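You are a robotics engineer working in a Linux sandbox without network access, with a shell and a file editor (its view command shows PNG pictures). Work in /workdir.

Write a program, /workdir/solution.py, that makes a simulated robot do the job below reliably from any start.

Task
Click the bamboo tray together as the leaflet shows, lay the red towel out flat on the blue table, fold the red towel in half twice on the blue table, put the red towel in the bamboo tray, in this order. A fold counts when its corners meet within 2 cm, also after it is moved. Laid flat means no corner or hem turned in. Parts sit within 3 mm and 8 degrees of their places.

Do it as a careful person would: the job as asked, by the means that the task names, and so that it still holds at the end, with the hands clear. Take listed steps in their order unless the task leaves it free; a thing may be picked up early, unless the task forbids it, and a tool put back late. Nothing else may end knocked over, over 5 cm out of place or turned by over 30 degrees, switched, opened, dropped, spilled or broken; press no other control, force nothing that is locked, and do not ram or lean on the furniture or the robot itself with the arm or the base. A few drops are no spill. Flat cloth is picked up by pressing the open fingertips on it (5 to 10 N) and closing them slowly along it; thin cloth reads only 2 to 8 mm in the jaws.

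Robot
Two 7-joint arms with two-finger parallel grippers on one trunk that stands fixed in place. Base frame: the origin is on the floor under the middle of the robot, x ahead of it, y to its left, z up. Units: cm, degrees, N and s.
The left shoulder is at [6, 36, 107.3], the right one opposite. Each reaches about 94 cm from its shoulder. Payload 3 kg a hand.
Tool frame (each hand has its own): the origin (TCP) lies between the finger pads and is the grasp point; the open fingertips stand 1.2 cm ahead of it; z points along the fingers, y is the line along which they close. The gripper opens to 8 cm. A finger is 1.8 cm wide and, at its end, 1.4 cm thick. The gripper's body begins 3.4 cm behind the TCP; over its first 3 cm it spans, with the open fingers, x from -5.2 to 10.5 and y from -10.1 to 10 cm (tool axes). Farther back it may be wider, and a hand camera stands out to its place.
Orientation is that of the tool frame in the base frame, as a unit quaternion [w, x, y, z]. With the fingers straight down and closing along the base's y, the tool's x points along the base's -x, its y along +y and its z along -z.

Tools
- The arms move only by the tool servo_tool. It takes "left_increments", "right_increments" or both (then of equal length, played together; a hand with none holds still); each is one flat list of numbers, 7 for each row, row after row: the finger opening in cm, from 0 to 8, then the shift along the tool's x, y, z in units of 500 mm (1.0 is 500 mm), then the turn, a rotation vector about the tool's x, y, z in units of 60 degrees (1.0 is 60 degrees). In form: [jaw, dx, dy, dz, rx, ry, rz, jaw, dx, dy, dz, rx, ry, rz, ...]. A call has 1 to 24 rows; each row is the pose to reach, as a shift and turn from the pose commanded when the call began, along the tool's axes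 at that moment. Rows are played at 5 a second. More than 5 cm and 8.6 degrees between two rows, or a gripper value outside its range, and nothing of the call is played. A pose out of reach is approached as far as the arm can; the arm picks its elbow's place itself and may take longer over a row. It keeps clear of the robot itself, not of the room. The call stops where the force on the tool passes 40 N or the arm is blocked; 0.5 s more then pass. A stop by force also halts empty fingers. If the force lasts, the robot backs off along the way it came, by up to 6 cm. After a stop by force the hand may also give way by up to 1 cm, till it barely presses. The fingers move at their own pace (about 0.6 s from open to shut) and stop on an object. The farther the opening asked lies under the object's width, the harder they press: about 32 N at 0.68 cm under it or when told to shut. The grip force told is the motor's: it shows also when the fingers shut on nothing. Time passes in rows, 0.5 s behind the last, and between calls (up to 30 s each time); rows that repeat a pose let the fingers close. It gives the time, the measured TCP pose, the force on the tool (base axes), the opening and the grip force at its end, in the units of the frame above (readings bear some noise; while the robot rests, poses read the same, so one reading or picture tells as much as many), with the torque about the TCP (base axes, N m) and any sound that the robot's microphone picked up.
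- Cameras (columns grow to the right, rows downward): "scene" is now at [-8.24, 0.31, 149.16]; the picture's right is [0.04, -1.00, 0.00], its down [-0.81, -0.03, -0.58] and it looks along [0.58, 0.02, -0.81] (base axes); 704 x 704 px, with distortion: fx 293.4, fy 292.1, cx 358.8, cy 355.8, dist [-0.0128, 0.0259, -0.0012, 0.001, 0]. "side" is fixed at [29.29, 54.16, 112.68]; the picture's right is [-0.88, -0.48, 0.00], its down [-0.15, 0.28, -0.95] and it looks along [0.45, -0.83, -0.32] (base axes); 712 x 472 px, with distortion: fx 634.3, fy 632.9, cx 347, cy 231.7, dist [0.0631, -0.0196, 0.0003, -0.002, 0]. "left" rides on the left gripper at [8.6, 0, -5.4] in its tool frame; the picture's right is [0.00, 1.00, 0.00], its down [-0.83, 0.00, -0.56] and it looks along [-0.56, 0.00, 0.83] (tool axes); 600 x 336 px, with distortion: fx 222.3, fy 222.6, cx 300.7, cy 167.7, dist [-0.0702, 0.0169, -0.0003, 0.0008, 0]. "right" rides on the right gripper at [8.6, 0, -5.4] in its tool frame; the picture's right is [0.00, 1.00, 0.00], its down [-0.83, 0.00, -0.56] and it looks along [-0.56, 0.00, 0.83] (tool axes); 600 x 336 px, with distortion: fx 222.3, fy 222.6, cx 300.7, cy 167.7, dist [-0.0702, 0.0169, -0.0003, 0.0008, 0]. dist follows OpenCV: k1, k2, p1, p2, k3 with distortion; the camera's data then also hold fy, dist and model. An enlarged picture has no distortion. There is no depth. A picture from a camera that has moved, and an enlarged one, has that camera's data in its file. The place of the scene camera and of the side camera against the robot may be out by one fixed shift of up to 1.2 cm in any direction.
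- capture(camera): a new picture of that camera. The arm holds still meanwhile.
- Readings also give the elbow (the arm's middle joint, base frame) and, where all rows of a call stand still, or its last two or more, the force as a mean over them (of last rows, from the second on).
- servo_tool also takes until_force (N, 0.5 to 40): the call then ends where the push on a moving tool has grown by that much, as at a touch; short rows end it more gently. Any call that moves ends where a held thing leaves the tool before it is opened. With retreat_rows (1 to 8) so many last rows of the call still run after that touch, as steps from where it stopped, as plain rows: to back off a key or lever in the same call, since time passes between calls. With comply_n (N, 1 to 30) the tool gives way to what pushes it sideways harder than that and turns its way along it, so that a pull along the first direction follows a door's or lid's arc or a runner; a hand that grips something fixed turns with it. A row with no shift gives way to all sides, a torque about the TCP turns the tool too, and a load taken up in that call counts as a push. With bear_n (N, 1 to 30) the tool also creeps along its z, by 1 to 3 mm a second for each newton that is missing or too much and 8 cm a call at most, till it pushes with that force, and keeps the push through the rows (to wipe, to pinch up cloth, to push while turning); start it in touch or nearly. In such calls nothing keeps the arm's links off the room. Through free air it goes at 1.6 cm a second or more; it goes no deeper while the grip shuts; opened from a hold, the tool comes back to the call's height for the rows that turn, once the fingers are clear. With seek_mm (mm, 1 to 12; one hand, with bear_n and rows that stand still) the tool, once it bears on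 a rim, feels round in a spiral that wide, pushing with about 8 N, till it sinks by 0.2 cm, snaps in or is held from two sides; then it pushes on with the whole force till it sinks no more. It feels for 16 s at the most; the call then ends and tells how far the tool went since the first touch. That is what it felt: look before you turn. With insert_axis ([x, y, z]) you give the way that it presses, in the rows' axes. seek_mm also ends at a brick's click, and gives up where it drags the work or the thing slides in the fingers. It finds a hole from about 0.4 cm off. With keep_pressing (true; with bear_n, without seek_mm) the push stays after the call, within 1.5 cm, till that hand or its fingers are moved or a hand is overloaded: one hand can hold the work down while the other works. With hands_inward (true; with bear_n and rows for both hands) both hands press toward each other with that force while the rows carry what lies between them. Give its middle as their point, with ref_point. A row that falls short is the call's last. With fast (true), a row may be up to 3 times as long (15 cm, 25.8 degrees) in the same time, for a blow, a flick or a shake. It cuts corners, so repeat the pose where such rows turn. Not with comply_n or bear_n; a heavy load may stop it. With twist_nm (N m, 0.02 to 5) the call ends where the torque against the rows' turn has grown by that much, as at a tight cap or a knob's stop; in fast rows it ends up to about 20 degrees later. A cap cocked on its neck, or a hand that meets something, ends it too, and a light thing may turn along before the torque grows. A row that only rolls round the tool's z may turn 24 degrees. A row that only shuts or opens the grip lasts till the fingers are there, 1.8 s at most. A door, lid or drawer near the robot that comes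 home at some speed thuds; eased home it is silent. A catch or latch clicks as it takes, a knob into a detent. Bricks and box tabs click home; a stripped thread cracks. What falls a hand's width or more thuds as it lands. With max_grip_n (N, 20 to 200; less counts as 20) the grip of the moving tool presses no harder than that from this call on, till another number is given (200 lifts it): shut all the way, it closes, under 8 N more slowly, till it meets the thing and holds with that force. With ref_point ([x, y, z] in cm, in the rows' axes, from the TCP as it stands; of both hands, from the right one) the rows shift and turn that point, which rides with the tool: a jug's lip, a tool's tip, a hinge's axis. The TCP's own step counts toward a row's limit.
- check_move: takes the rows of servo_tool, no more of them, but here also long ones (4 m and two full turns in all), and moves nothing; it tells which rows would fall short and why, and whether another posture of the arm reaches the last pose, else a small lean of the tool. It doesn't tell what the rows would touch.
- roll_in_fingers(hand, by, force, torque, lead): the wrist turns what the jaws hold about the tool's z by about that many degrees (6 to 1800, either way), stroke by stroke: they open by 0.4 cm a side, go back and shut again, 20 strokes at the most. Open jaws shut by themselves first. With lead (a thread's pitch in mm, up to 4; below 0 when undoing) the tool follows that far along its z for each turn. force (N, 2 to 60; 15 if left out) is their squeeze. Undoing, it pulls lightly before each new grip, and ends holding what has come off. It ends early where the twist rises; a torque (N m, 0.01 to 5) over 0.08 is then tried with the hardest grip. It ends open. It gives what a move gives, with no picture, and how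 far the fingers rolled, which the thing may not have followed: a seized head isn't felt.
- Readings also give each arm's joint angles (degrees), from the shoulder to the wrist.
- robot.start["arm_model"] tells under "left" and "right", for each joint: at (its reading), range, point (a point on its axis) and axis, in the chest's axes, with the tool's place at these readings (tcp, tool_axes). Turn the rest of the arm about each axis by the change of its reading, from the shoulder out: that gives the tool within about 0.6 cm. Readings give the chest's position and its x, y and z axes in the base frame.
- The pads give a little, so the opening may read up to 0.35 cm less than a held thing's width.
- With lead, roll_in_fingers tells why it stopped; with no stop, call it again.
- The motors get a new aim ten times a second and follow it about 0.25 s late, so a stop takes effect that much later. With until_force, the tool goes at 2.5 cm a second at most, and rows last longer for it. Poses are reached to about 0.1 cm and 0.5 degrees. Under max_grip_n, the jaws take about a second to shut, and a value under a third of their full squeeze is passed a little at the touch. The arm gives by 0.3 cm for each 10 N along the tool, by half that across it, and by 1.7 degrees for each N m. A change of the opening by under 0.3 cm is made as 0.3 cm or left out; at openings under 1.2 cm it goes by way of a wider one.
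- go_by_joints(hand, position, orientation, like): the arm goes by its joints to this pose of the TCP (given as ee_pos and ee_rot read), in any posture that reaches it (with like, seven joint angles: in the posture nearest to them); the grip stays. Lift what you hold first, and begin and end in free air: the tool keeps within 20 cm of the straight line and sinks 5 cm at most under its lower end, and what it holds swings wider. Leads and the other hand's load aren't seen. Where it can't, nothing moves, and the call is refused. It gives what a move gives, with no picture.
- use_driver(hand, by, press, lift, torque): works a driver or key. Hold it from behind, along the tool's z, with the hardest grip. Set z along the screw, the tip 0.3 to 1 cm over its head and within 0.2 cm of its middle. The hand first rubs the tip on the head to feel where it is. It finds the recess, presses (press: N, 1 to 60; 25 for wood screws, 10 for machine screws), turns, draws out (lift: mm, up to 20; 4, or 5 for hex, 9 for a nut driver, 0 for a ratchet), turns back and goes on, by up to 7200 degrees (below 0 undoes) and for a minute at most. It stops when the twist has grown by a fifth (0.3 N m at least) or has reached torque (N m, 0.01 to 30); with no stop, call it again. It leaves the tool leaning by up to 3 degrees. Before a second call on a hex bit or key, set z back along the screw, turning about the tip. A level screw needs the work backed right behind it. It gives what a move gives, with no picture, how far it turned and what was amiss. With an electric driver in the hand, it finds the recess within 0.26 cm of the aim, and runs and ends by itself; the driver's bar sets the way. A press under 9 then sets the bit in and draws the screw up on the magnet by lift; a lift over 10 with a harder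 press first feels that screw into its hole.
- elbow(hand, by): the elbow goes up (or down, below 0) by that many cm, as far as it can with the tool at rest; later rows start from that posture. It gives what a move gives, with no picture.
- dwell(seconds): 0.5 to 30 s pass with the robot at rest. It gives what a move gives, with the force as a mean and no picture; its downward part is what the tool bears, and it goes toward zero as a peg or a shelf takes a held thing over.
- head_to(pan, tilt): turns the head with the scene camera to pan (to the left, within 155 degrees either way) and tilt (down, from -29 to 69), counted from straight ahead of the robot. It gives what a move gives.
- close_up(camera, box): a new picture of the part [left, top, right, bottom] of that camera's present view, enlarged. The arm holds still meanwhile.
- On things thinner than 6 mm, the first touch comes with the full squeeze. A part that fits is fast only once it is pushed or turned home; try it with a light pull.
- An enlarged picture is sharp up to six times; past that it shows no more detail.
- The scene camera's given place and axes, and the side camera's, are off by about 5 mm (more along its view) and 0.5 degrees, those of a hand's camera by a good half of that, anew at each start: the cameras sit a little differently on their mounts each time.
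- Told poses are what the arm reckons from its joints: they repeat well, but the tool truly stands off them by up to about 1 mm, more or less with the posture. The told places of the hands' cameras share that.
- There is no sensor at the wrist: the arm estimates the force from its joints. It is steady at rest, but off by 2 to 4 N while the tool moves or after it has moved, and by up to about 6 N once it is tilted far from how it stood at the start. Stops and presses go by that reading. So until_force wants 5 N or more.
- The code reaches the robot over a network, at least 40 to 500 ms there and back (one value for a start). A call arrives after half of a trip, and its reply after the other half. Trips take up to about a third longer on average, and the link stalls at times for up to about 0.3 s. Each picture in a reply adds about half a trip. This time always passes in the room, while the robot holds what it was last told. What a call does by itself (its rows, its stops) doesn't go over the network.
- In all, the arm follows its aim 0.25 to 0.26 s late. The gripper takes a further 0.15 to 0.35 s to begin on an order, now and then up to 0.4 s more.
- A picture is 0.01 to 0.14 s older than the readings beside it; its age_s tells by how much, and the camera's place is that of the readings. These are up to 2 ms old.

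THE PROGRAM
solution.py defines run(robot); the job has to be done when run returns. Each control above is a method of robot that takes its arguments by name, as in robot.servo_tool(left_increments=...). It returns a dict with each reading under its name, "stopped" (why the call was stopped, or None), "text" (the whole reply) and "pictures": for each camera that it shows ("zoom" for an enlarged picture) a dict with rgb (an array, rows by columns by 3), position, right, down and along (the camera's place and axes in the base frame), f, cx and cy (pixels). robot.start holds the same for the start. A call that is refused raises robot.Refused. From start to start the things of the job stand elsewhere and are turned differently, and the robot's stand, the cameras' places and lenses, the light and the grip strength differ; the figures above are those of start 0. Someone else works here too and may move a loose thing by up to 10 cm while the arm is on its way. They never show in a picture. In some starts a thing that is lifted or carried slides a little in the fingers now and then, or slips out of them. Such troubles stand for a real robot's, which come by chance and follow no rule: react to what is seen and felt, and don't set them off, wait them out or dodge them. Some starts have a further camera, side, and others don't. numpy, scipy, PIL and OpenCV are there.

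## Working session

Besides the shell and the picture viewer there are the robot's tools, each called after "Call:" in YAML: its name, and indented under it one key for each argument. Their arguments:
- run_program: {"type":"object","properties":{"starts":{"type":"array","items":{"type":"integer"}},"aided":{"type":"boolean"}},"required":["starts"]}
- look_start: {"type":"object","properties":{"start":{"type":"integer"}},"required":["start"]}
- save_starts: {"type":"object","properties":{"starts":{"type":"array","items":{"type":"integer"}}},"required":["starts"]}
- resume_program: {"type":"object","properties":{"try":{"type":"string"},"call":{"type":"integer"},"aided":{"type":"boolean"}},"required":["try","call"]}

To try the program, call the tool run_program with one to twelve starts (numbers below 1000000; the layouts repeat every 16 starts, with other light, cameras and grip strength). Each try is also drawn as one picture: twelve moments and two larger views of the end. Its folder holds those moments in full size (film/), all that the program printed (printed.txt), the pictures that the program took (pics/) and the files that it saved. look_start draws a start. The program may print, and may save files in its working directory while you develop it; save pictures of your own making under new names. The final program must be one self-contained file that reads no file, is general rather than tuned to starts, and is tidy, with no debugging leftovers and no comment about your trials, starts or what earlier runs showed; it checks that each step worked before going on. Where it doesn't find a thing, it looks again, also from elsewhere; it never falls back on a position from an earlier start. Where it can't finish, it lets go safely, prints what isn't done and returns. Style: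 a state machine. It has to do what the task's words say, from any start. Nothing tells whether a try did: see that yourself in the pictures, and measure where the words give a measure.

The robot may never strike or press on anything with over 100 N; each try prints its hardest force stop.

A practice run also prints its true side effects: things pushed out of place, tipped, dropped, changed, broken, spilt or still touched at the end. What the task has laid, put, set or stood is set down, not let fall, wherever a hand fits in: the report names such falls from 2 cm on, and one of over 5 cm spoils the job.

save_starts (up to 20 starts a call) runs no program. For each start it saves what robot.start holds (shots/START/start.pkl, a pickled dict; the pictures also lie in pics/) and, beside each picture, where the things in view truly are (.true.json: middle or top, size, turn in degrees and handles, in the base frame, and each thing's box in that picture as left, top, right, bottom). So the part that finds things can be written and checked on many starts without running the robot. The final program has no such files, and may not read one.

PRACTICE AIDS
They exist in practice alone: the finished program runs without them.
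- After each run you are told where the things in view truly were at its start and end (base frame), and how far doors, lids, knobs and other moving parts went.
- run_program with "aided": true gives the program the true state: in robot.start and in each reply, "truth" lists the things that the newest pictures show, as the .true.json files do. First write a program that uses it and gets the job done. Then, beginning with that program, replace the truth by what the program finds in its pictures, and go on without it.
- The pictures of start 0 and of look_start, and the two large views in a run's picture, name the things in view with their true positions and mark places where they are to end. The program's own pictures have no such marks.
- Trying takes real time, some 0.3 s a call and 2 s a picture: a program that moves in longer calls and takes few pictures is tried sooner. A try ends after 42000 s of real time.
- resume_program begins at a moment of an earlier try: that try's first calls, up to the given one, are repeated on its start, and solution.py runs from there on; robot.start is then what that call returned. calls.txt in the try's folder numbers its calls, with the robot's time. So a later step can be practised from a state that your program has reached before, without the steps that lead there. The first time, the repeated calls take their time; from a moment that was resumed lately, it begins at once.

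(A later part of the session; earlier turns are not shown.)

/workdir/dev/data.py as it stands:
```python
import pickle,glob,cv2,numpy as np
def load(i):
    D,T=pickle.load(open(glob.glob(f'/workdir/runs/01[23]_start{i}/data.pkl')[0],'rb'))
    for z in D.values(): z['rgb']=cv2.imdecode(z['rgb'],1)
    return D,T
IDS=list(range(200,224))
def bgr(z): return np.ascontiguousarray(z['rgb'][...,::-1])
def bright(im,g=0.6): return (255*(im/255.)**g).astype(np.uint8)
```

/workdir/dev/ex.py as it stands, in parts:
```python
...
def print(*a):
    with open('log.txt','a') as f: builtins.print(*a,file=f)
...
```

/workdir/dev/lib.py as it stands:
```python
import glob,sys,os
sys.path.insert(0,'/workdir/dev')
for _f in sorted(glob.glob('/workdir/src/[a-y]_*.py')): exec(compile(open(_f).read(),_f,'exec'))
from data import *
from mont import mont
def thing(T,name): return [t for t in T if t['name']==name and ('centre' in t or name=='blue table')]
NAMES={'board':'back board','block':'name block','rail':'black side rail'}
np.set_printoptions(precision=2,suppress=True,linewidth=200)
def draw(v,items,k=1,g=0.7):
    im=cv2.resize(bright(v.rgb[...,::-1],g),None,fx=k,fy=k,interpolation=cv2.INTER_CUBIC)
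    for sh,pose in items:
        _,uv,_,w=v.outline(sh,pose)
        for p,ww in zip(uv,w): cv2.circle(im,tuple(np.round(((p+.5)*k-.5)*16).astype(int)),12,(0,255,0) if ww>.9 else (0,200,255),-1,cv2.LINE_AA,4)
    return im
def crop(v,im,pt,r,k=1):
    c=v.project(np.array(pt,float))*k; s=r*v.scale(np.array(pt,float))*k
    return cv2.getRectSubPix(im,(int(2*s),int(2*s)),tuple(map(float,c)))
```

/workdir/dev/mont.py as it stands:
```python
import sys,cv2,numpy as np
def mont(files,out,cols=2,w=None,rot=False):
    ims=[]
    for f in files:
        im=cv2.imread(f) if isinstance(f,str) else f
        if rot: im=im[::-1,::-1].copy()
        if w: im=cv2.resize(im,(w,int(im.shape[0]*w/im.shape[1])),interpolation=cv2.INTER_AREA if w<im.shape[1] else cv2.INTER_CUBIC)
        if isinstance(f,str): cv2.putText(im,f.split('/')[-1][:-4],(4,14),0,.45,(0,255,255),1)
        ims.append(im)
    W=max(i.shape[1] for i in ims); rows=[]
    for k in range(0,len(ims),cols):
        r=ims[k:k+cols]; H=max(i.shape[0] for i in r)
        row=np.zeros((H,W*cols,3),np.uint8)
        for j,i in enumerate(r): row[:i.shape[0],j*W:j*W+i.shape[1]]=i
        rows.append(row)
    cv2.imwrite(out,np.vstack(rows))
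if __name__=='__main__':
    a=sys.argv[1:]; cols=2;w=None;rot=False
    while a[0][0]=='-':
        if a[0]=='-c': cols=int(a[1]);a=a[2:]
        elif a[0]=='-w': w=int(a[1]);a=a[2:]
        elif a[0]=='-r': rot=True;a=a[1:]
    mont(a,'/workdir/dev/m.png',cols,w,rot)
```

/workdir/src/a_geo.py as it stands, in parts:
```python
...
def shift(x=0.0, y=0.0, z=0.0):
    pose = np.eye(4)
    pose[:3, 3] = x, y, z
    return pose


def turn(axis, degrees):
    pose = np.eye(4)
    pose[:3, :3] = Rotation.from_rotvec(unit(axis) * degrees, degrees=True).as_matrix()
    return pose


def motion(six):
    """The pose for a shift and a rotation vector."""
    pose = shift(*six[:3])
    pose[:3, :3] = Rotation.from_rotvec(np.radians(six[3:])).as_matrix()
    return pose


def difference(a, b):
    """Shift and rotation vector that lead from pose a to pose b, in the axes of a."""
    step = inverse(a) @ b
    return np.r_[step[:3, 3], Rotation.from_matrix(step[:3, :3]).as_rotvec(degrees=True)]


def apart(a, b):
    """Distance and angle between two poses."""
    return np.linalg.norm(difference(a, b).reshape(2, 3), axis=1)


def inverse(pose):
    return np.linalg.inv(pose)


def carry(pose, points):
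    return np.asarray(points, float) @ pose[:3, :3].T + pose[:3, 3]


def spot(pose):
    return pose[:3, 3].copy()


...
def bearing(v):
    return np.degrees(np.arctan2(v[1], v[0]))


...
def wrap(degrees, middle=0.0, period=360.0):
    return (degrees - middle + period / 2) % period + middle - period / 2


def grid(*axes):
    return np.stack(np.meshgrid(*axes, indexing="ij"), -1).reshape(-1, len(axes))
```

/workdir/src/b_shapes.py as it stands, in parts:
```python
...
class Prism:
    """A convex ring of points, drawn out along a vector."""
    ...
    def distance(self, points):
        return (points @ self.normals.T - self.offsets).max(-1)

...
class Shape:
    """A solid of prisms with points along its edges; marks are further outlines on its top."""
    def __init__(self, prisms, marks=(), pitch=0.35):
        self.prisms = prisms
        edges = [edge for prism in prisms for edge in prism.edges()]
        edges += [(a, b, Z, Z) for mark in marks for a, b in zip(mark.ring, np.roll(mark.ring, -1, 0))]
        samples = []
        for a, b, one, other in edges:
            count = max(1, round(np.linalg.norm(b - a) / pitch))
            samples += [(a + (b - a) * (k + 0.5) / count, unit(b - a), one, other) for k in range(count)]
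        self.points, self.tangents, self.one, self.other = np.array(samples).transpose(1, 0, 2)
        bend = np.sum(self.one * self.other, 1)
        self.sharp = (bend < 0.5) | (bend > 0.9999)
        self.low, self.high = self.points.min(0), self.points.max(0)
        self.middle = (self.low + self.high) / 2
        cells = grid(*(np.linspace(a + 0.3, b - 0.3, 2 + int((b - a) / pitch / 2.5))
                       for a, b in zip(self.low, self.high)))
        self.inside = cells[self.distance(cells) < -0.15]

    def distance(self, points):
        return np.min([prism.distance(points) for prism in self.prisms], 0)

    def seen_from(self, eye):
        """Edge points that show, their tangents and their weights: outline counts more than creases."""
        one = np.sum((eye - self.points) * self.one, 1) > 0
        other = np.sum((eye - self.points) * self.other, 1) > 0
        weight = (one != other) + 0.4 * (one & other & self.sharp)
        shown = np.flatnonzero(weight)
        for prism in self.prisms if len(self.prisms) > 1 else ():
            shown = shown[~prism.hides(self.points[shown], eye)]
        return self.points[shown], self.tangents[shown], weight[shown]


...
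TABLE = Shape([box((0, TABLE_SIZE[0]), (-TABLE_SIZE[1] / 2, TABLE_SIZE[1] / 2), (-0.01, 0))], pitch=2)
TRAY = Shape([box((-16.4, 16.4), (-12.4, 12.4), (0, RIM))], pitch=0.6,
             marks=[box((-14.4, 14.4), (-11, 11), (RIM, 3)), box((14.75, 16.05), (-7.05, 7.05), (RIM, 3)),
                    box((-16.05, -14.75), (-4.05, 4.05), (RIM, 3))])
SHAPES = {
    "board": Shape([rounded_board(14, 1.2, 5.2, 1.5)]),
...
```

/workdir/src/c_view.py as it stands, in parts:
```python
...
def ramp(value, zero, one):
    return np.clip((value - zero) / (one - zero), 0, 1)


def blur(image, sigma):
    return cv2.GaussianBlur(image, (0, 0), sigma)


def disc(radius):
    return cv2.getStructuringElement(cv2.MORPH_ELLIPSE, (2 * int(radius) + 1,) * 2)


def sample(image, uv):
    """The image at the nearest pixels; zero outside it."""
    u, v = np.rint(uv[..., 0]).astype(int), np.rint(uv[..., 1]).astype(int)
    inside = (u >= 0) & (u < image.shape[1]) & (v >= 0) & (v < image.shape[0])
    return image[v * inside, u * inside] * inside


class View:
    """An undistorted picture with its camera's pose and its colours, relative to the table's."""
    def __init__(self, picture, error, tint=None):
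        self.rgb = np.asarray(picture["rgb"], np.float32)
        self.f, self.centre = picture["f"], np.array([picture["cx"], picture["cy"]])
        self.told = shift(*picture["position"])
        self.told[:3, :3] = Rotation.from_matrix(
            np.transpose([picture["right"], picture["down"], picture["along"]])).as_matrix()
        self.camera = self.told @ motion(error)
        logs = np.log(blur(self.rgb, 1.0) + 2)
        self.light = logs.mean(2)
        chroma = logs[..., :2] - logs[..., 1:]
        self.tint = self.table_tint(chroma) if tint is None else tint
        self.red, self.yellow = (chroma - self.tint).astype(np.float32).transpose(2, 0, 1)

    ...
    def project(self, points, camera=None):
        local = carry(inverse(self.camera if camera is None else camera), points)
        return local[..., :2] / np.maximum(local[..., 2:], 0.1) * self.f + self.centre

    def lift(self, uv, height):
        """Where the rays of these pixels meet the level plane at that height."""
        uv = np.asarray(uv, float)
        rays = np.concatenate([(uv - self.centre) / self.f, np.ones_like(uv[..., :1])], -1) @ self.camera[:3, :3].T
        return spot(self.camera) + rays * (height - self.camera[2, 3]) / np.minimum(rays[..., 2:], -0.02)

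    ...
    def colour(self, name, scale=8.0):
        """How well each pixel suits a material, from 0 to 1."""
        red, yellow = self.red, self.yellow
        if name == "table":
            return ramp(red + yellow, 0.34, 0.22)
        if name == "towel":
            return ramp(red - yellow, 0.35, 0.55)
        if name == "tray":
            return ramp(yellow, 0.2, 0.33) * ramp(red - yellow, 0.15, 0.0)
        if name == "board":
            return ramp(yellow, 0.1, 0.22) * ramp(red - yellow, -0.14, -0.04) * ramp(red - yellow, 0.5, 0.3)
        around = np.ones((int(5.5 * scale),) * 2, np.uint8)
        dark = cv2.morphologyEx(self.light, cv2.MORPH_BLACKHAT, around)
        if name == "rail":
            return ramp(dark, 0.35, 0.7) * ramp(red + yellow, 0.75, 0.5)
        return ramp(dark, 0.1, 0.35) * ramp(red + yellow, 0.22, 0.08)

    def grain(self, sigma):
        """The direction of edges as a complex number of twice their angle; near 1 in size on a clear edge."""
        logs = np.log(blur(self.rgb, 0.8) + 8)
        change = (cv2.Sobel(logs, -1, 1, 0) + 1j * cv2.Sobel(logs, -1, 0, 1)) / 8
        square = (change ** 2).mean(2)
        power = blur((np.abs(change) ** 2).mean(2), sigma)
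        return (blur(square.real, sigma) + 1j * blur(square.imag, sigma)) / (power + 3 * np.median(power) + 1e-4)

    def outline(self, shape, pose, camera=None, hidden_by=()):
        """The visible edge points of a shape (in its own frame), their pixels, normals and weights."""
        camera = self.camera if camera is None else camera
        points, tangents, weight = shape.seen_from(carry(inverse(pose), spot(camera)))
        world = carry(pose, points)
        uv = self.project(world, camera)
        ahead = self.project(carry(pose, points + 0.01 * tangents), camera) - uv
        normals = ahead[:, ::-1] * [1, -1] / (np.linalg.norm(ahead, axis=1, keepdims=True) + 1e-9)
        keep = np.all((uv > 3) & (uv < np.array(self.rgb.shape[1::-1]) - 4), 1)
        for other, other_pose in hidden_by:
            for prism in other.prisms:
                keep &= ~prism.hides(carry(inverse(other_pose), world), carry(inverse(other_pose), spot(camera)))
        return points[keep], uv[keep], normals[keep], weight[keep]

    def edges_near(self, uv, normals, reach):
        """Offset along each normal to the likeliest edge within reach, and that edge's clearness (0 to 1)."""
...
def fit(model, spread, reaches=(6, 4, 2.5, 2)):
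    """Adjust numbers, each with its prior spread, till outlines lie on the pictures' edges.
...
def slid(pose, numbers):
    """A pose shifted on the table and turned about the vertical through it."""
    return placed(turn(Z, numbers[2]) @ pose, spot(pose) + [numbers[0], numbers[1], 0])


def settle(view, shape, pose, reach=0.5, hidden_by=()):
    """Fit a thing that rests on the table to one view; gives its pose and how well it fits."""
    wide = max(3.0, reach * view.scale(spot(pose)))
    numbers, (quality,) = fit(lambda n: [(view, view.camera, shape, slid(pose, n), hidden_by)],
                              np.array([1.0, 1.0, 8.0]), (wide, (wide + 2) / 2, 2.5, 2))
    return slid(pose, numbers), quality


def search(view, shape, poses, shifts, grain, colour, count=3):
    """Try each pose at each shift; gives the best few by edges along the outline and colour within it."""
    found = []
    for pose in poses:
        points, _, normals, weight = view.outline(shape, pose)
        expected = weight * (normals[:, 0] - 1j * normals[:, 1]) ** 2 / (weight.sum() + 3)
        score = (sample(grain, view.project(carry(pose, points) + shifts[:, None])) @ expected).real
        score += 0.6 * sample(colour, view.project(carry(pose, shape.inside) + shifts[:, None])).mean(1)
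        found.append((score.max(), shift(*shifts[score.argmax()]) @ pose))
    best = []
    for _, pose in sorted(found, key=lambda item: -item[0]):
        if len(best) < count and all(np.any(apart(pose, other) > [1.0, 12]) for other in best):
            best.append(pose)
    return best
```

View /workdir/dev/m.png

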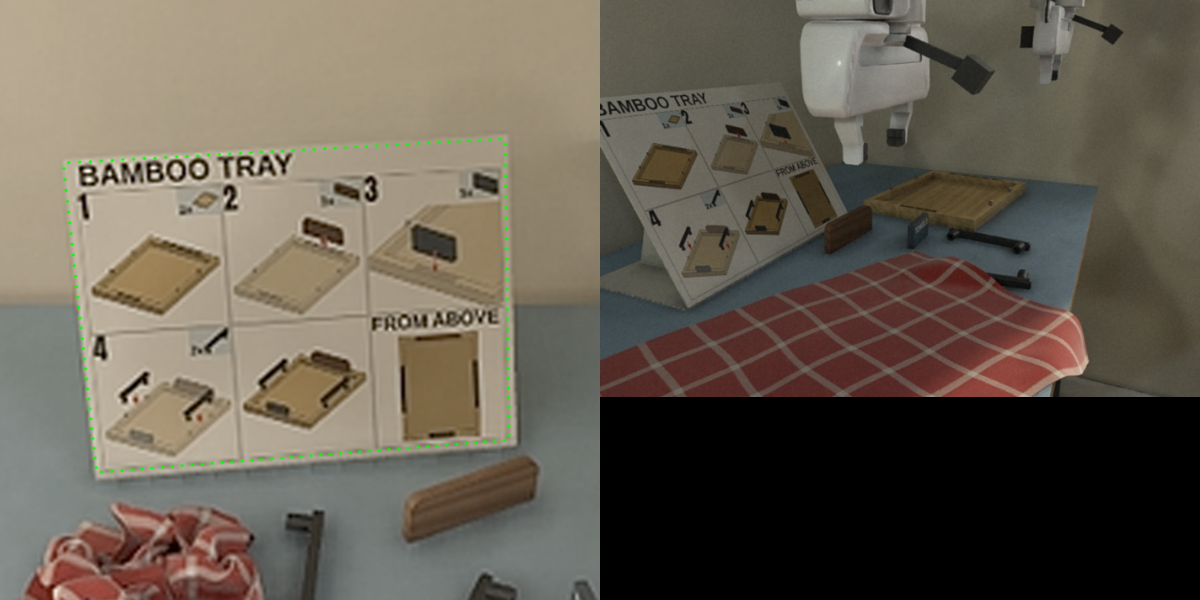

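```bash
cd /workdir/src; python3 - <<'E'
s=open('b_shapes.py').read()
s=s.replace('''        """Edge points that show, their tangents and their weights: outline counts more than creases."""''','''        """Indices of the edge points that show, and their weights: outline counts more than creases."""''')
s=s.replace("        return self.points[shown], self.tangents[shown], weight[shown]","        return shown, weight[shown]")
s=s.replace('''SHAPES = {''','''LEAFLET = Shape([Prism([(0, -21, 0.2), (15.1, -21, 26.4), (15.4, -21, 26.2), (0.3, -21, 0)], 42 * Y)], pitch=1.5)
SHAPES = {''')
s=s.replace('''        cells = grid(*(np.linspace(a + 0.3, b - 0.3, 2 + int((b - a) / pitch / 2.5))
                       for a, b in zip(self.low, self.high)))
        self.inside = cells[self.distance(cells) < -0.15]
''','''        self.core = np.concatenate([(self.points[mine][::3] + prism.middle) / 2 for prism in prisms
                                    for mine in [prism.distance(self.points) < 0.01]])
''')
open('b_shapes.py','w').write(s)
s=open('c_view.py').read()
s=s.replace('''        points, tangents, weight = shape.seen_from(carry(inverse(pose), spot(camera)))
        world = carry(pose, points)
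        uv = self.project(world, camera)
        ahead = self.project(carry(pose, points + 0.01 * tangents), camera) - uv
        normals = ahead[:, ::-1] * [1, -1] / (np.linalg.norm(ahead, axis=1, keepdims=True) + 1e-9)
''','''        shown, weight = shape.seen_from(carry(inverse(pose), spot(camera)))
        points = shape.points[shown]
        world = carry(pose, points)
        uv = self.project(world, camera)
        ahead, out = (self.project(carry(pose, points + 0.01 * way[shown]), camera) - uv
                      for way in (shape.tangents, shape.one + shape.other))
        normals = ahead[:, ::-1] * [1, -1] / (np.linalg.norm(ahead, axis=1, keepdims=True) + 1e-9)
        normals[np.sum(normals * out, 1) < 0] *= -1
''').replace("their pixels, normals and weights","their pixels, outward normals and weights")
i=s.index("def search(")
s=s[:i]+'''def likeness(view, shape, pose, shifts, grain, colour, band, hidden_by=()):
    """For each shift of the pose: edges along the outline, the colour within it, and none just outside."""
    points, _, normals, weight = view.outline(shape, pose, hidden_by=hidden_by)
    uv = view.project(carry(pose, points) + shifts[:, None])
    expected = weight * (normals[:, 0] - 1j * normals[:, 1]) ** 2 / (weight.sum() + 3)
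    outer = weight == 1
    step = sample(colour, (uv - band * normals)[:, outer]) - sample(colour, (uv + band * normals)[:, outer])
    within = sample(colour, view.project(carry(pose, shape.core) + shifts[:, None]))
    return (sample(grain, uv) @ expected).real + 0.4 * step.sum(1) / (outer.sum() + 3) + 0.4 * within.mean(1)


def search(view, shape, poses, shifts, colour, step, count=4, hidden_by=()):
    """Try each pose at each shift (step apart) and fit the best few; gives the best pose and its score."""
    band = max(1.5, step * view.scale(spot(poses[0]) + shifts.mean(0)))
    grain, tried, fitted = view.grain(band / 2), [], []
    for pose in poses:
        middle = shift(*shifts.mean(0)) @ pose
        score = likeness(view, shape, middle, shifts - shifts.mean(0), grain, colour, band, hidden_by)
        tried.append((score.max(), shift(*shifts[score.argmax()]) @ pose))
    starts = []
    for _, pose in sorted(tried, key=lambda item: -item[0]):
        if len(starts) < count and all(np.any(apart(pose, other) > [2 * step, 12]) for other in starts):
            starts.append(pose)
            pose = settle(view, shape, pose, step, hidden_by)
            fitted.append((pose, likeness(view, shape, pose, np.zeros((1, 3)), view.grain(1), colour, 3, hidden_by)[0]))
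    return max(fitted, key=lambda item: item[1])
'''
s=s.replace('''    """Fit a thing that rests on the table to one view; gives its pose and how well it fits."""''','''    """Fit a thing that rests on the table to one view."""''').replace("    numbers, (quality,) = fit(lambda n","    numbers, _ = fit(lambda n").replace("return slid(pose, numbers), quality","return slid(pose, numbers)")
s=s.replace('''        logs = np.log(blur(self.rgb, 0.8) + 8)
        change = (cv2.Sobel(logs, -1, 1, 0) + 1j * cv2.Sobel(logs, -1, 0, 1)) / 8
        square = (change ** 2).mean(2)
        power = blur((np.abs(change) ** 2).mean(2), sigma)
        return (blur(square.real, sigma) + 1j * blur(square.imag, sigma)) / (power + 3 * np.median(power) + 1e-4)
''','''        sigma = round(2 * sigma) / 2
        if sigma not in self.grains:
            logs = np.log(blur(self.rgb, 0.8) + 8)
            change = (cv2.Sobel(logs, -1, 1, 0) + 1j * cv2.Sobel(logs, -1, 0, 1)) / 8
            square = (change ** 2).mean(2)
            power = blur((np.abs(change) ** 2).mean(2), sigma)
            self.grains[sigma] = ((blur(square.real, sigma) + 1j * blur(square.imag, sigma))
                                  / (power + 3 * np.median(power) + 1e-4))
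        return self.grains[sigma]
''').replace("        self.camera = self.told @ motion(error)\n","        self.camera = self.told @ motion(error)\n        self.grains = {}\n")
s=s.replace('''        if name == "towel":''','''        if name == "paper":
            return ramp(red + yellow, 0.15, 0.3)
        if name == "towel":''')
open('c_view.py','w').write(s)
E
cat > d_find.py <<'E'


# ---------------------------------------------------------------- finding things

def cells(x, y, step, height=0.0):
    return grid(np.arange(*x, step), np.arange(*y, step), [height])


def on_table(table, points, margin=0.0):
    local = carry(inverse(table), points)
    return (np.abs(local[..., 0] - TABLE_SIZE[0] / 2) < TABLE_SIZE[0] / 2 - margin) & (
        np.abs(local[..., 1]) < TABLE_SIZE[1] / 2 - margin)


def patches(view, wanted, height, step, join=1):
    """Connected patches of a mask on the level plane at a height, as points, largest first."""
    xs, ys = np.arange(15, 120, step), np.arange(-90, 90, step)
    points = grid(xs, ys, [height]).reshape(len(xs), len(ys), 3)
    mask = wanted(points, view.project(points)).astype(np.uint8)
    count, labels = cv2.connectedComponents(cv2.morphologyEx(mask, cv2.MORPH_CLOSE, disc(join)))
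    return sorted((points[labels == k] for k in range(1, count)), key=len, reverse=True)


def find_table(view):
    """The table's pose: its origin is the middle of its front edge."""
    return search(view, TABLE, [shift(0, 0, TOP)], cells((20, 60), (-35, 35), 0.7), view.colour("table"), 0.7)


def find_leaflet(view, table):
    poses = [table @ turn(Z, yaw) for yaw in np.arange(-24, 25, 3.0)]
    return search(view, LEAFLET, poses, cells((28, 62), (-42, 42), 1.0), view.colour("paper"), 1.0)


def find_tray(view, table):
    colour = view.colour("tray")
    found = patches(view, lambda p, uv: (sample(colour, uv) > 0.5) & on_table(table, p, 2.5), TOP + RIM / 2, 0.5)
    if not found:
        return None, 0.0
    (x, y), _, yaw = cv2.minAreaRect(found[0][:, :2].astype(np.float32))
    poses = [shift(x, y, TOP) @ turn(Z, yaw + quarter + extra) for quarter in range(0, 360, 90) for extra in (-3, 0, 3)]
    return search(view, TRAY, poses, cells((-4, 4.1), (-4, 4.1), 0.5), colour, 0.5, count=2)


def resting(kind, lying, yaw, floor=TOP):
    """The pose of a part whose middle is over the base origin, standing or lying on its side."""
    shape = SHAPES[kind]
    height = shape.high[1] if lying else shape.middle[2]
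    return shift(0, 0, floor + height) @ turn(Z, yaw) @ turn(X, 90 * lying) @ shift(*-shape.middle)


def middle_of(kind, pose):
    return carry(pose, SHAPES[kind].middle)


def is_lying(pose):
    return pose[2, 2] < 0.7


def covered(view, things, margin):
    """A mask of the pixels that known things (shape, pose) take up, with a margin in pixels."""
    mask = np.zeros(view.light.shape, np.uint8)
    for shape, pose in things:
        for prism in shape.prisms:
            corners = view.project(carry(pose, np.r_[prism.ring, prism.ring + prism.along]))
            cv2.fillConvexPoly(mask, cv2.convexHull(np.rint(np.clip(corners, -9999, 9999)).astype(np.int32)), 1)
    return cv2.dilate(mask, disc(margin)) > 0


def towel_mask(view, scale):
    """The red of the towel with its cream lines filled in."""
    red = cv2.morphologyEx((view.colour("towel") > 0.5).astype(np.uint8), cv2.MORPH_OPEN, disc(1))
    return cv2.morphologyEx(red, cv2.MORPH_CLOSE, disc(1.2 * scale)) > 0


def find_part(view, kind, table, others):
    """All likely poses of a kind of part with their scores, best first; others are known things."""
    scale = view.scale(spot(table) + 30 * X)
    free = ~covered(view, others, 2) & ~towel_mask(view, scale)
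    colour = view.colour(kind, scale) * free
    edges = blur(np.abs(view.grain(1)) * free, 0.4 * scale)
    hint = (blur(colour, 1) > 0.5) | (edges > 0.3) & free & (view.colour("table") > 0.5) & (kind == "block")
    poses = [resting(kind, False, yaw) for yaw in range(0, 180, 5)]
    poses += [resting(kind, True, yaw) for yaw in range(0, 180 if kind == "block" else 360, 5)]
    found = []
    for patch in patches(view, lambda p, uv: sample(hint & (edges > 0.1), uv) & on_table(table, p, 1), TOP + 1.5, 0.5, 2)[:6]:
        if len(patch) > 20:
            patch = patch[::1 + len(patch) // 600] * [1, 1, 0]
            found.append(search(view, SHAPES[kind], poses, patch, colour, 0.5))
    return sorted(found, key=lambda item: -item[1])
E
cd ../dev; cat > t6.py <<'E'
from lib import *
import time
ims=[]
for i in (list(map(int,sys.argv[1:])) or IDS):
    D,T=load(i); t0=time.time(); v=View(D['wide'],np.zeros(6))
    tb,s=find_table(v); tt=np.array(thing(T,'blue table')[0]['top'])-[35,0,0]
    out=[i,'table %.2f'%s,spot(tb)[:2]-tt[:2],'%.1f'%bearing(tb[:,0])]
    lf,s=find_leaflet(v,tb); t=thing(T,'leaflet')[0]; base=shift(*t['centre'][:2],TOP)@turn(Z,t['yaw']+90)@shift(-9.65,0,0)
    out+=['leaf %.2f'%s,difference(base,lf)[[0,1,5]]]
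    tr,s=find_tray(v,tb); t=thing(T,'bamboo tray')[0]
    out+=['tray %.2f'%s,spot(tr)[:2]-t['centre'][:2],'%.1f'%wrap(bearing(tr[:,0])-t['yaw']-90),'%.1fs'%(time.time()-t0)]
    print(*out)
E
python3 t6.py
```

```text
200 table 0.90 [ 0.04 -2.22] -0.0 leaf 1.11 [ 2.65  0.36 -0.21] tray 1.56 [ 1.55 -0.76] -0.5 1.2s
201 table 0.94 [-0.09 -0.69] -0.3 leaf 1.34 [2.07 0.38 1.39] tray 1.62 [1.02 0.44] 0.2 1.2s
202 table 0.98 [-0.94  3.15] -0.3 leaf 1.39 [ 0.28  1.19 -0.43] tray 1.57 [-0.42  1.64] -0.6 1.3s
203 table 0.95 [0.17 0.94] 0.3 leaf 1.38 [ 1.99 -0.3   0.79] tray 1.64 [ 1.36 -0.18] -0.2 1.2s
204 table 0.86 [-1.25 -2.45] -0.1 leaf 1.42 [ 0.47 -0.96 -0.2 ] tray 1.59 [-0.13 -1.  ] -0.3 1.2s
205 table 1.02 [-1.27 -1.96] 0.0 leaf 1.38 [ 0.41 -0.37  0.55] tray 1.62 [-0.16 -0.51] 0.5 1.1s
206 table 0.79 [-0.83  0.8 ] -0.2 leaf 1.38 [ 1.01 -0.89  0.57] tray 1.53 [ 0.33 -0.94] -0.0 1.2s
207 table 0.93 [0.01 3.54] 0.2 leaf 1.28 [ 2.49  0.92 -0.44] tray 1.63 [1.47 0.92] 0.2 1.1s
208 table 0.99 [-0.82 -1.02] -0.5 leaf 1.45 [ 0.69 -0.04 -0.99] tray 1.62 [-0.27 -0.01] -0.5 1.2s
209 table 0.89 [-0.52 -2.1 ] 0.0 leaf 1.43 [ 1.22 -0.55  0.47] tray 1.63 [ 0.73 -0.61] 0.5 1.2s
210 table 0.92 [-0.38 -0.78] -0.1 leaf 1.38 [1.23 0.15 0.53] tray 1.58 [0.52 0.3 ] 0.3 1.3s
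211 table 0.98 [-0.87  1.2 ] 0.6 leaf 1.35 [0.46 0.65 0.21] tray 1.63 [0.36 0.51] 0.3 1.2s
212 table 0.93 [0.37 1.32] -0.1 leaf 1.43 [ 2.18  0.19 -0.59] tray 1.53 [1.39 0.2 ] -0.3 1.3s
213 table 0.92 [-0.66 -1.98] -0.3 leaf 1.40 [ 0.59 -1.01  0.01] tray 1.62 [ 0.13 -0.75] -0.2 1.3s
214 table 1.05 [-1.17  1.74] 0.1 leaf 1.43 [0.42 0.34 0.17] tray 1.61 [0.1  0.06] 0.6 1.2s
215 table 1.28 [-0.54 -0.76] 0.1 leaf 1.23 [-0.03 -0.42  0.69] tray 1.51 [ 0.27 -0.19] 0.2 1.2s
216 table 0.88 [-0.36  1.43] 0.2 leaf 1.38 [ 2.71 -0.59 -1.55] tray 1.61 [ 1.29 -0.67] -0.2 1.2s
217 table 0.94 [-0.95  1.9 ] 0.7 leaf 1.41 [0.76 0.9  2.64] tray 1.62 [0.7  0.74] 1.1 1.2s
218 table 0.93 [-0.92 -1.53] -0.3 leaf 1.42 [ 0.58 -0.51  0.24] tray 1.56 [-0.17 -0.32] -0.3 1.2s
219 table 0.96 [-1.38  2.14] -0.0 leaf 1.42 [0.18 0.58 0.04] tray 1.65 [-0.45  0.6 ] -0.4 1.1s
220 table 0.85 [-0.89 -0.96] -0.1 leaf 1.31 [ 1.19  1.   -0.35] tray 1.58 [0.31 0.35] -0.4 1.2s
221 table 0.98 [-0.6  -2.21] 0.1 leaf 1.34 [ 1.01 -0.79  0.54] tray 1.60 [ 0.52 -0.88] 0.4 1.2s
222 table 0.82 [-1.09 -0.2 ] -0.1 leaf 1.30 [1.17 1.51 0.57] tray 1.62 [0.13 1.02] 0.2 1.3s
223 table 0.92 [-0.49  2.55] -0.3 leaf 1.29 [ 2.66 -0.21 -3.29] tray 1.59 [ 0.71 -0.44] -0.4 1.2s
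```

```bash
cd /workdir/dev; cat > t7.py <<'E'
from lib import *
import time,pickle
CAM=np.array([.3,.3,.3,.35,.35,.35]); cal={}
res=[]
for i in IDS:
    D,T=load(i); t0=time.time(); v=View(D['wide'],np.zeros(6)); tb,s=find_table(v); tr,s=find_tray(v,tb); t=thing(T,'bamboo tray')[0]
    z=View(D['zone'],np.zeros(6)); vs=[View(D[k],np.zeros(6),z.tint) for k in('tray0','tray1')]
    tr,s=search(vs[1],TRAY,[tr@turn(Z,a) for a in(-1.5,0,1.5)],cells((-3,3.1),(-3,3.1),.3),vs[1].colour('tray'),.3,count=1)
    n,q=fit(lambda n:[(u,u.told@motion(n[:6]),TRAY,slid(tr,n[6:]),()) for u in vs],np.r_[CAM,1,1,2],(12,8,5,3,2,1.5))
    tr=slid(tr,n[6:]); print(i,n[:6],np.array(q),spot(tr)[:2]-t['centre'][:2],'%.2f'%wrap(bearing(tr[:,0])-t['yaw']-90),'%.1f'%(time.time()-t0))
    cal[i]=(n[:6],tr,z.tint)
    for u in vs:
        u.camera=u.told@motion(n[:6]); pts,uv,nr,w=u.outline(TRAY,tr); off,cl=u.edges_near(uv,nr,3)
        for p,o,c,ww,a,b in zip(pts,off,cl,w,uv,nr):
            if c>.3:
                d=carry(inverse(tr),u.lift(a+b*o,TOP+p[2]))-p; e=carry(inverse(tr),spot(u.camera))-p; res.append((*p,*d[:2],c,*e[:2]))
    if i==214: cv2.imwrite('m.png',draw(vs[1],[(TRAY,tr)],3)[100:,200:1400])
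pickle.dump(cal,open('cal.pkl','wb'))
res=np.array(res)
for name,ax,val,lim in[('end',0,16.4,(-12,12)),('in end',0,14.4,(-10,10)),('slot in',0,14.75,(-3.5,3.5)),('slot out',0,16.05,(-3.5,3.5)),('side',1,12.4,(-16,16)),('in side',1,11,(-14,14)),('slotL end',1,7.05,(14.8,16)),('slotS end',1,4.05,(-16,-14.8))]:
  for zz in(0,RIM):
    for facing in(1,-1):
      m=(abs(abs(res[:,ax])-val)<1e-3)&(res[:,1-ax]>lim[0])&(res[:,1-ax]<lim[1])&(abs(res[:,2]-zz)<.01)&(np.sign(res[:,6+ax])*np.sign(res[:,ax])==facing)
      if m.sum()>5: d=res[m,3+ax]*np.sign(res[m,ax]); print(name,zz,facing,m.sum(),np.percentile(d,[25,50,75]).round(3).tolist(),'%.2f'%res[m,5].mean())
E
python3 t7.py
```

```text
200 [-0.27  0.06 -0.72  0.12  0.11  0.04] [0.89 0.91] [-0.02  0.12] -0.41 0.8
201 [-0.15  0.31 -0.49  0.2  -0.01  0.06] [0.87 0.88] [-0.01  0.07] 0.40 0.7
202 [-0.13 -0.15 -0.22 -0.02 -0.07  0.01] [0.91 0.92] [-0.04 -0.04] -0.07 0.7
203 [-0.04  0.27 -0.5   0.01 -0.01  0.  ] [0.89 0.89] [-0.   -0.02] -0.60 0.8
204 [-0.02  0.27 -0.75 -0.02  0.27  0.05] [0.87 0.85] [0.02 0.07] -0.39 0.7
205 [-0.03  0.33 -0.69 -0.23 -0.04 -0.  ] [0.89 0.88] [-0.07  0.07] 0.55 0.7
206 [ 0.1   0.   -0.71  0.19  0.14  0.01] [0.87 0.88] [ 0.02 -0.05] 0.08 0.7
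207 [-0.12 -0.04 -0.34  0.31  0.47  0.09] [0.91 0.85] [-0.02 -0.07] 0.04 0.7
208 [-0.01  0.11  0.07 -0.05  0.38  0.06] [0.92 0.89] [-0.01 -0.06] -0.19 0.7
209 [-0.02  0.3  -0.78  0.29 -0.05  0.  ] [0.88 0.88] [-0.08 -0.05] 0.62 0.8
210 [-0.09  0.01  0.3   0.19 -0.05 -0.  ] [0.89 0.93] [ 0.03 -0.12] 0.16 0.7
211 [ 0.14 -0.06  0.12 -0.04  0.18  0.02] [0.89 0.89] [0.15 0.02] -0.48 0.8
212 [-0.13  0.11  0.05  0.13 -0.1  -0.  ] [0.9  0.89] [0.01 0.07] -0.48 0.8
213 [-0.09  0.2  -0.09 -0.31  0.08  0.02] [0.91 0.88] [0.07 0.03] 0.20 0.7
214 [-0.29  0.09 -0.34  0.13  0.15  0.06] [0.9 0.9] [0.05 0.03] 0.37 0.7
215 [ 0.07 -0.16 -0.35  0.26  0.12  0.01] [0.92 0.89] [-0.06  0.01] 0.19 0.8
216 [-0.25  0.11 -0.31 -0.05  0.02  0.03] [0.84 0.84] [ 0.02 -0.17] -0.73 0.7
217 [-0.01  0.08 -0.1   0.01  0.08  0.01] [0.92 0.91] [0.05 0.04] 0.68 0.7
218 [-0.09  0.01 -0.21  0.   -0.16 -0.02] [0.9  0.92] [0.   0.01] 0.14 0.8
219 [-0.29 -0.05 -0.16  0.11  0.3   0.09] [0.92 0.89] [-0.02 -0.07] -0.41 0.7
220 [-0.31  0.18 -0.54  0.4   0.32  0.08] [0.87 0.86] [-0.01  0.02] 0.12 0.7
221 [-0.46  0.23 -0.15  0.13  0.13  0.06] [0.89 0.88] [-0.11 -0.04] 0.56 0.7
222 [ 0.23  0.33  0.05  0.14 -0.16 -0.05] [0.89 0.91] [-0.02  0.09] 0.16 0.7
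223 [-0.21  0.26 -0.33  0.25  0.28  0.06] [0.89 0.86] [0.07 0.07] -0.20 0.7
end 2.7 -1 2481 [-0.011, -0.003, 0.006] 1.00
in end 2.7 -1 2176 [-0.005, 0.016, 0.033] 0.89
slot in 2.7 -1 873 [-0.009, 0.002, 0.011] 1.00
slot out 2.7 -1 862 [0.012, 0.024, 0.034] 1.00
side 2.7 -1 3851 [-0.016, -0.007, 0.004] 0.99
in side 2.7 1 92 [-0.013, -0.007, 0.003] 1.00
in side 2.7 -1 3612 [-0.01, 0.013, 0.031] 0.92
slotL end 2.7 1 8 [-0.014, 0.001, 0.01] 1.00
slotL end 2.7 -1 124 [0.004, 0.021, 0.038] 1.00
slotS end 2.7 1 46 [-0.008, 0.004, 0.015] 1.00
slotS end 2.7 -1 90 [0.003, 0.019, 0.037] 1.00
```

View /workdir/dev/m.png

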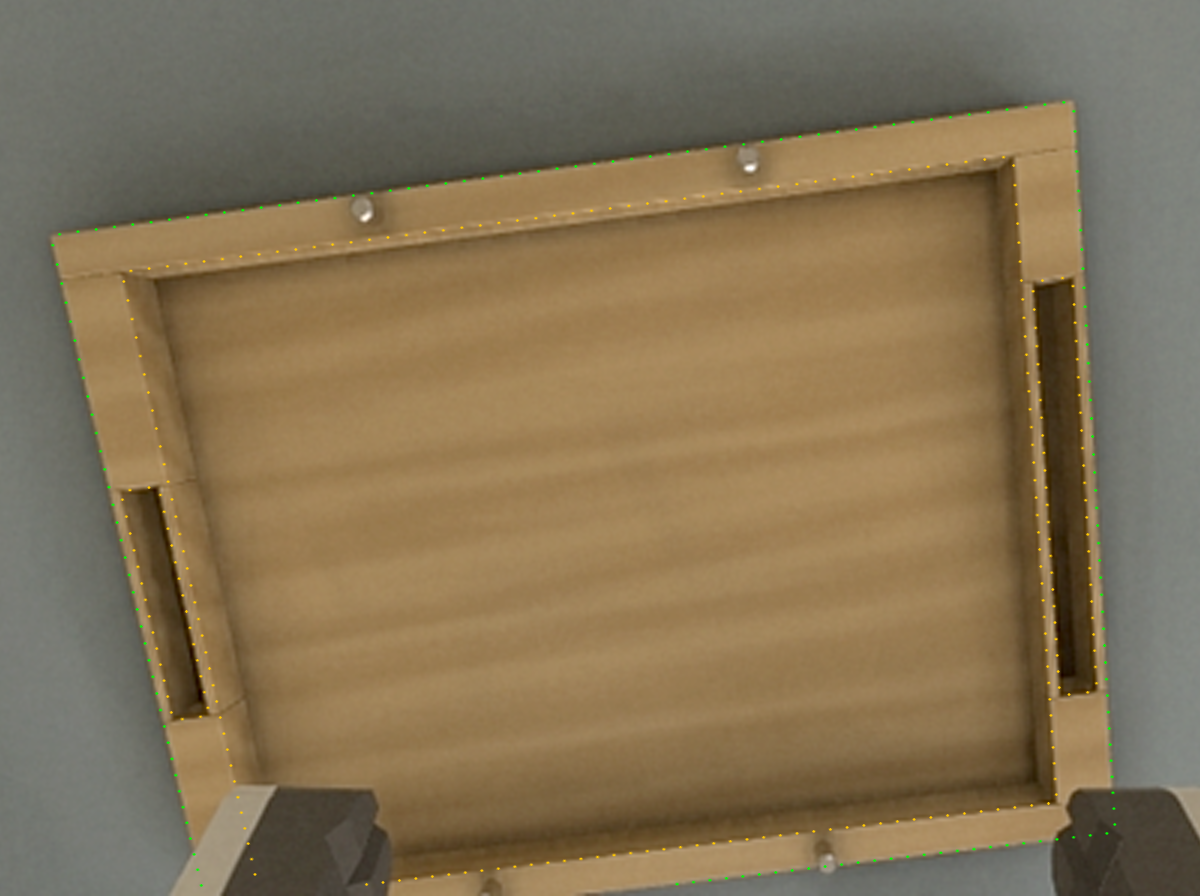

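```bash
cd /workdir/dev; cat > t8.py <<'E'
from lib import *
import time,pickle
cal=pickle.load(open('cal.pkl','rb'))
CAM=np.array([.3,.3,.3,.35,.35,.35])
# rim height: free z of the top face, using all hand views (different heights)
FACE=Shape([box((-16.4, 16.4), (-12.4, 12.4), (RIM-.01, RIM))], pitch=0.6,marks=[box((14.75, 16.05), (-7.05, 7.05), (RIM, 3)),box((-16.05, -14.75), (-4.05, 4.05), (RIM, 3))])
hs=[];edge=[]
for i in IDS:
    D,T=load(i); e,tr,tint=cal[i]
    for k in D:
        if not k.startswith(('hover','zone')): continue
        u=View(D[k],e,tint); P=settle(u,TRAY,tr,.5); pts,uv,nr,w=u.outline(TRAY,P)
        low=(pts[:,2]<.01)&(w==1)
        if low.sum()>10 and len(pts)>80:
            off,cl=u.edges_near(uv[low],nr[low],5); dz=np.sum((u.project(carry(P,pts[low]+.1*Z))-uv[low])*nr[low],1)/.1
            if abs(np.median(dz))>2: hs.append(np.median(off/dz))
print('bottom edge height',np.percentile(hs,[10,25,50,75,90]),len(hs))
ims=[]
for i in (214,207):
    D,T=load(i); e,tr,tint=cal[i]; v=View(D['wide'],np.zeros(6))
    n,q=fit(lambda n:[(v,v.told@motion(n),TRAY,tr,())],np.array([.9,.9,.9,.5,.5,.5]),(8,5,3,2)); v.camera=v.told@motion(n); print(n)
    t=np.array(thing(T,'blue table')[0]['top']); im=draw(v,[(TABLE,shift(*t)@shift(-35,0,0)),(TRAY,tr)],2); ims.append(im[350:1050])
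mont(ims,'m.png',1)
E
python3 t8.py
```

```text
bottom edge height [-0.    0.02  0.04  0.09  0.26] 51
[-0.29 -0.08 -0.37  0.02  0.08  0.17]
[ 1.01  1.07 -0.42  0.02  0.14  0.01]
```

View /workdir/dev/m.png

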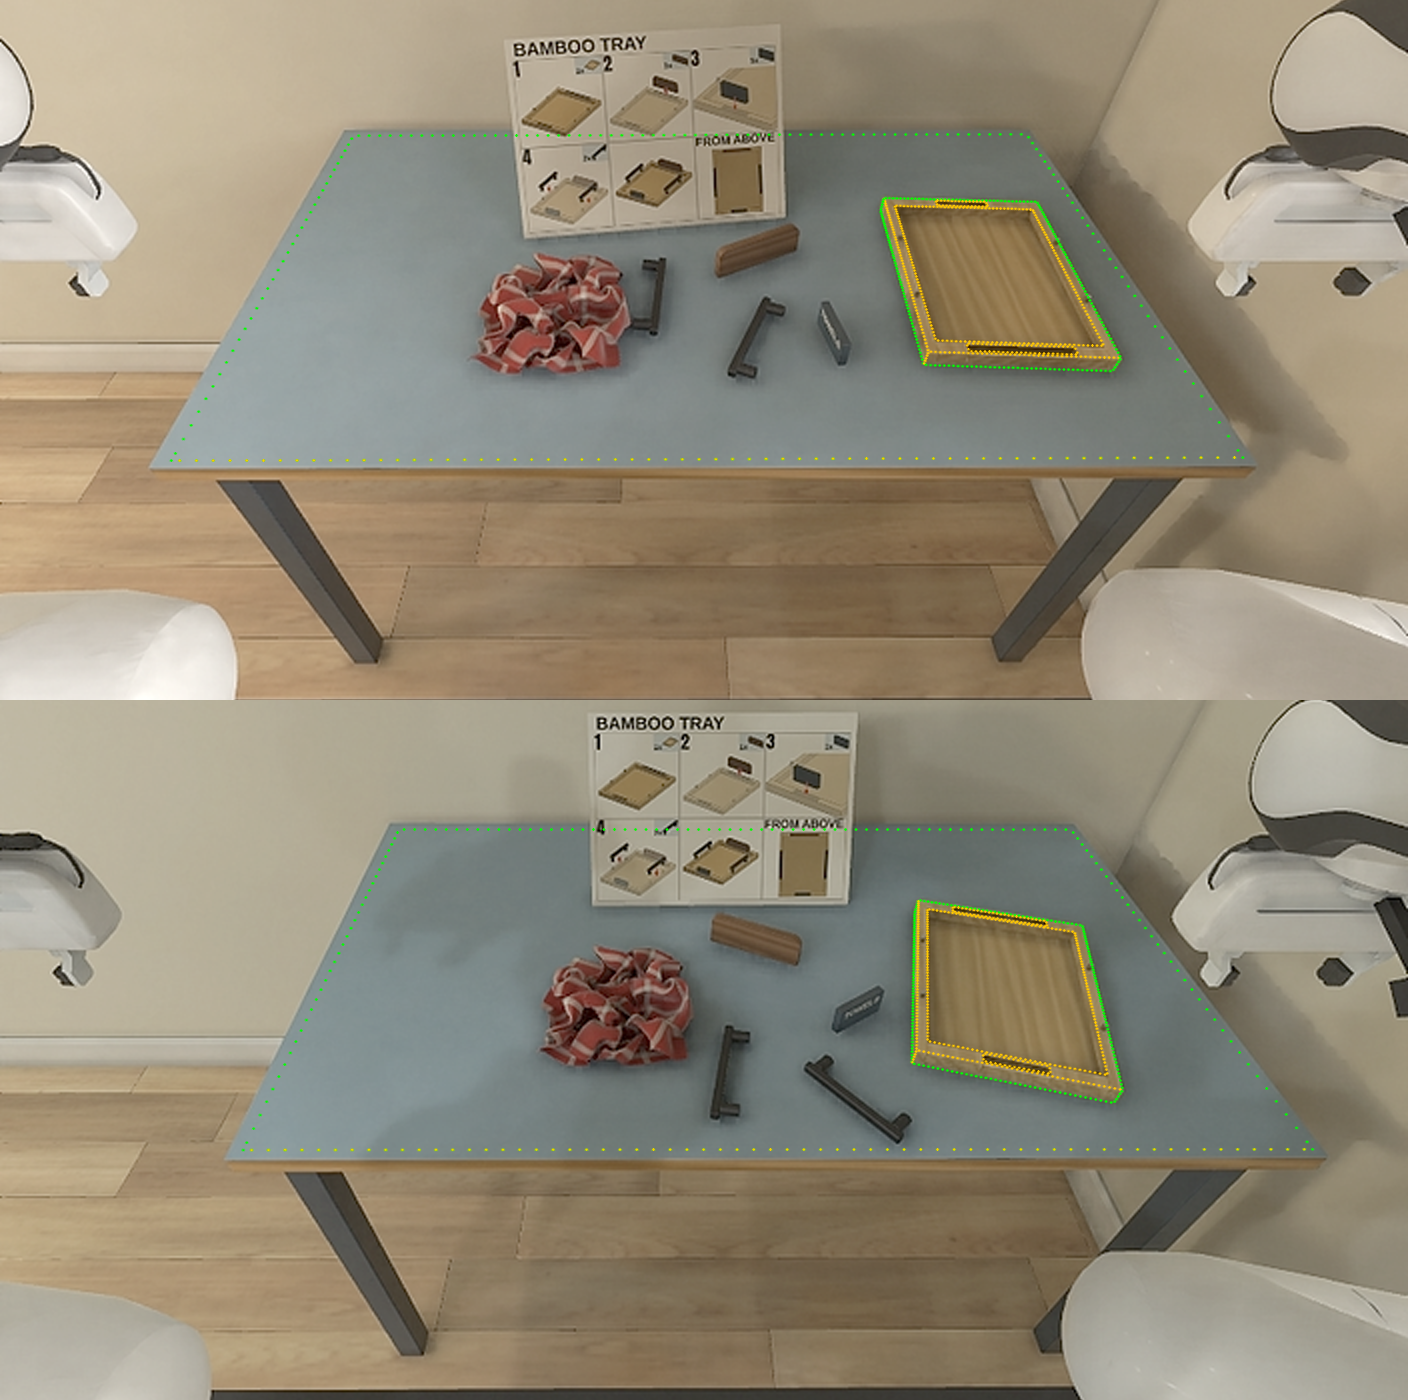

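```bash
cd /workdir/dev; cat > t9.py <<'E'
from lib import *
import time,pickle
cal=pickle.load(open('cal.pkl','rb'))
CAM=np.array([.3,.3,.3,.35,.35,.35]); rows=[];ed=[]
for i in IDS:
    D,T=load(i); e,tr,tint=cal[i]
    vs=[View(D[k],e,tint) for k in D if k.startswith(('hover','zone','tray'))]
    vs=[u for u in vs if len(u.outline(TRAY,tr)[0])>60]
    def model(n):
        for u in vs:
            u.f=u.f0*(1+n[9]/100)
            yield (u,u.told@motion(e+n[:6]),TRAY,shift(0,0,n[10])@slid(tr,n[6:]),())
    for u in vs: u.f0=u.f
    n,q=fit(model,np.r_[CAM,1,1,2,1,.5],(6,4,3,2,1.5)); rows.append(np.r_[e+n[:6],n[9:]]); list(model(n))
    t=np.array(thing(T,'blue table')[0]['top'])
    for u in [View(D[k],e+n[:6],tint) for k in D if k.startswith(('hover','zone','tray'))]:
        u.f*=1+n[9]/100
        for name,P,d in(('front',[t+[-36.5,y,0] for y in range(-60,60)],-X),('right',[t+[x,-65.5,0] for x in range(-35,35)],-Y)):
            P=np.array(P); uv=u.project(P); ok=np.all((uv>8)&(uv<[592,200]),1)&(carry(inverse(u.camera),P)[:,2]>5)
            if ok.sum()<8: continue
            tg=u.project(P+.1*np.cross(Z,d))-uv; nr=tg[:,::-1]*[1,-1]; nr/=np.linalg.norm(nr,axis=1)[:,None]
            off,cl=u.edges_near(uv[ok],nr[ok],8); ed.append((name,np.median((u.lift(uv[ok]+nr[ok]*off[:,None],TOP+n[10])-P[ok])@d)))
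rows=np.array(rows); print(rows.mean(0),rows.std(0))
for k in('front','right'): print(k,np.percentile([b for a,b in ed if a==k],[10,25,50,75,90]))
E
python3 t9.py
```

```text
[-0.12  0.11 -0.37  0.08  0.14 -0.1  -0.    0.08] [0.19 0.23 0.43 0.24 0.28 0.21 1.33 0.41]
front [-0.42 -0.37 -0.31 -0.22 -0.1 ]
right [-0.45 -0.4  -0.31 -0.25 -0.18]
```

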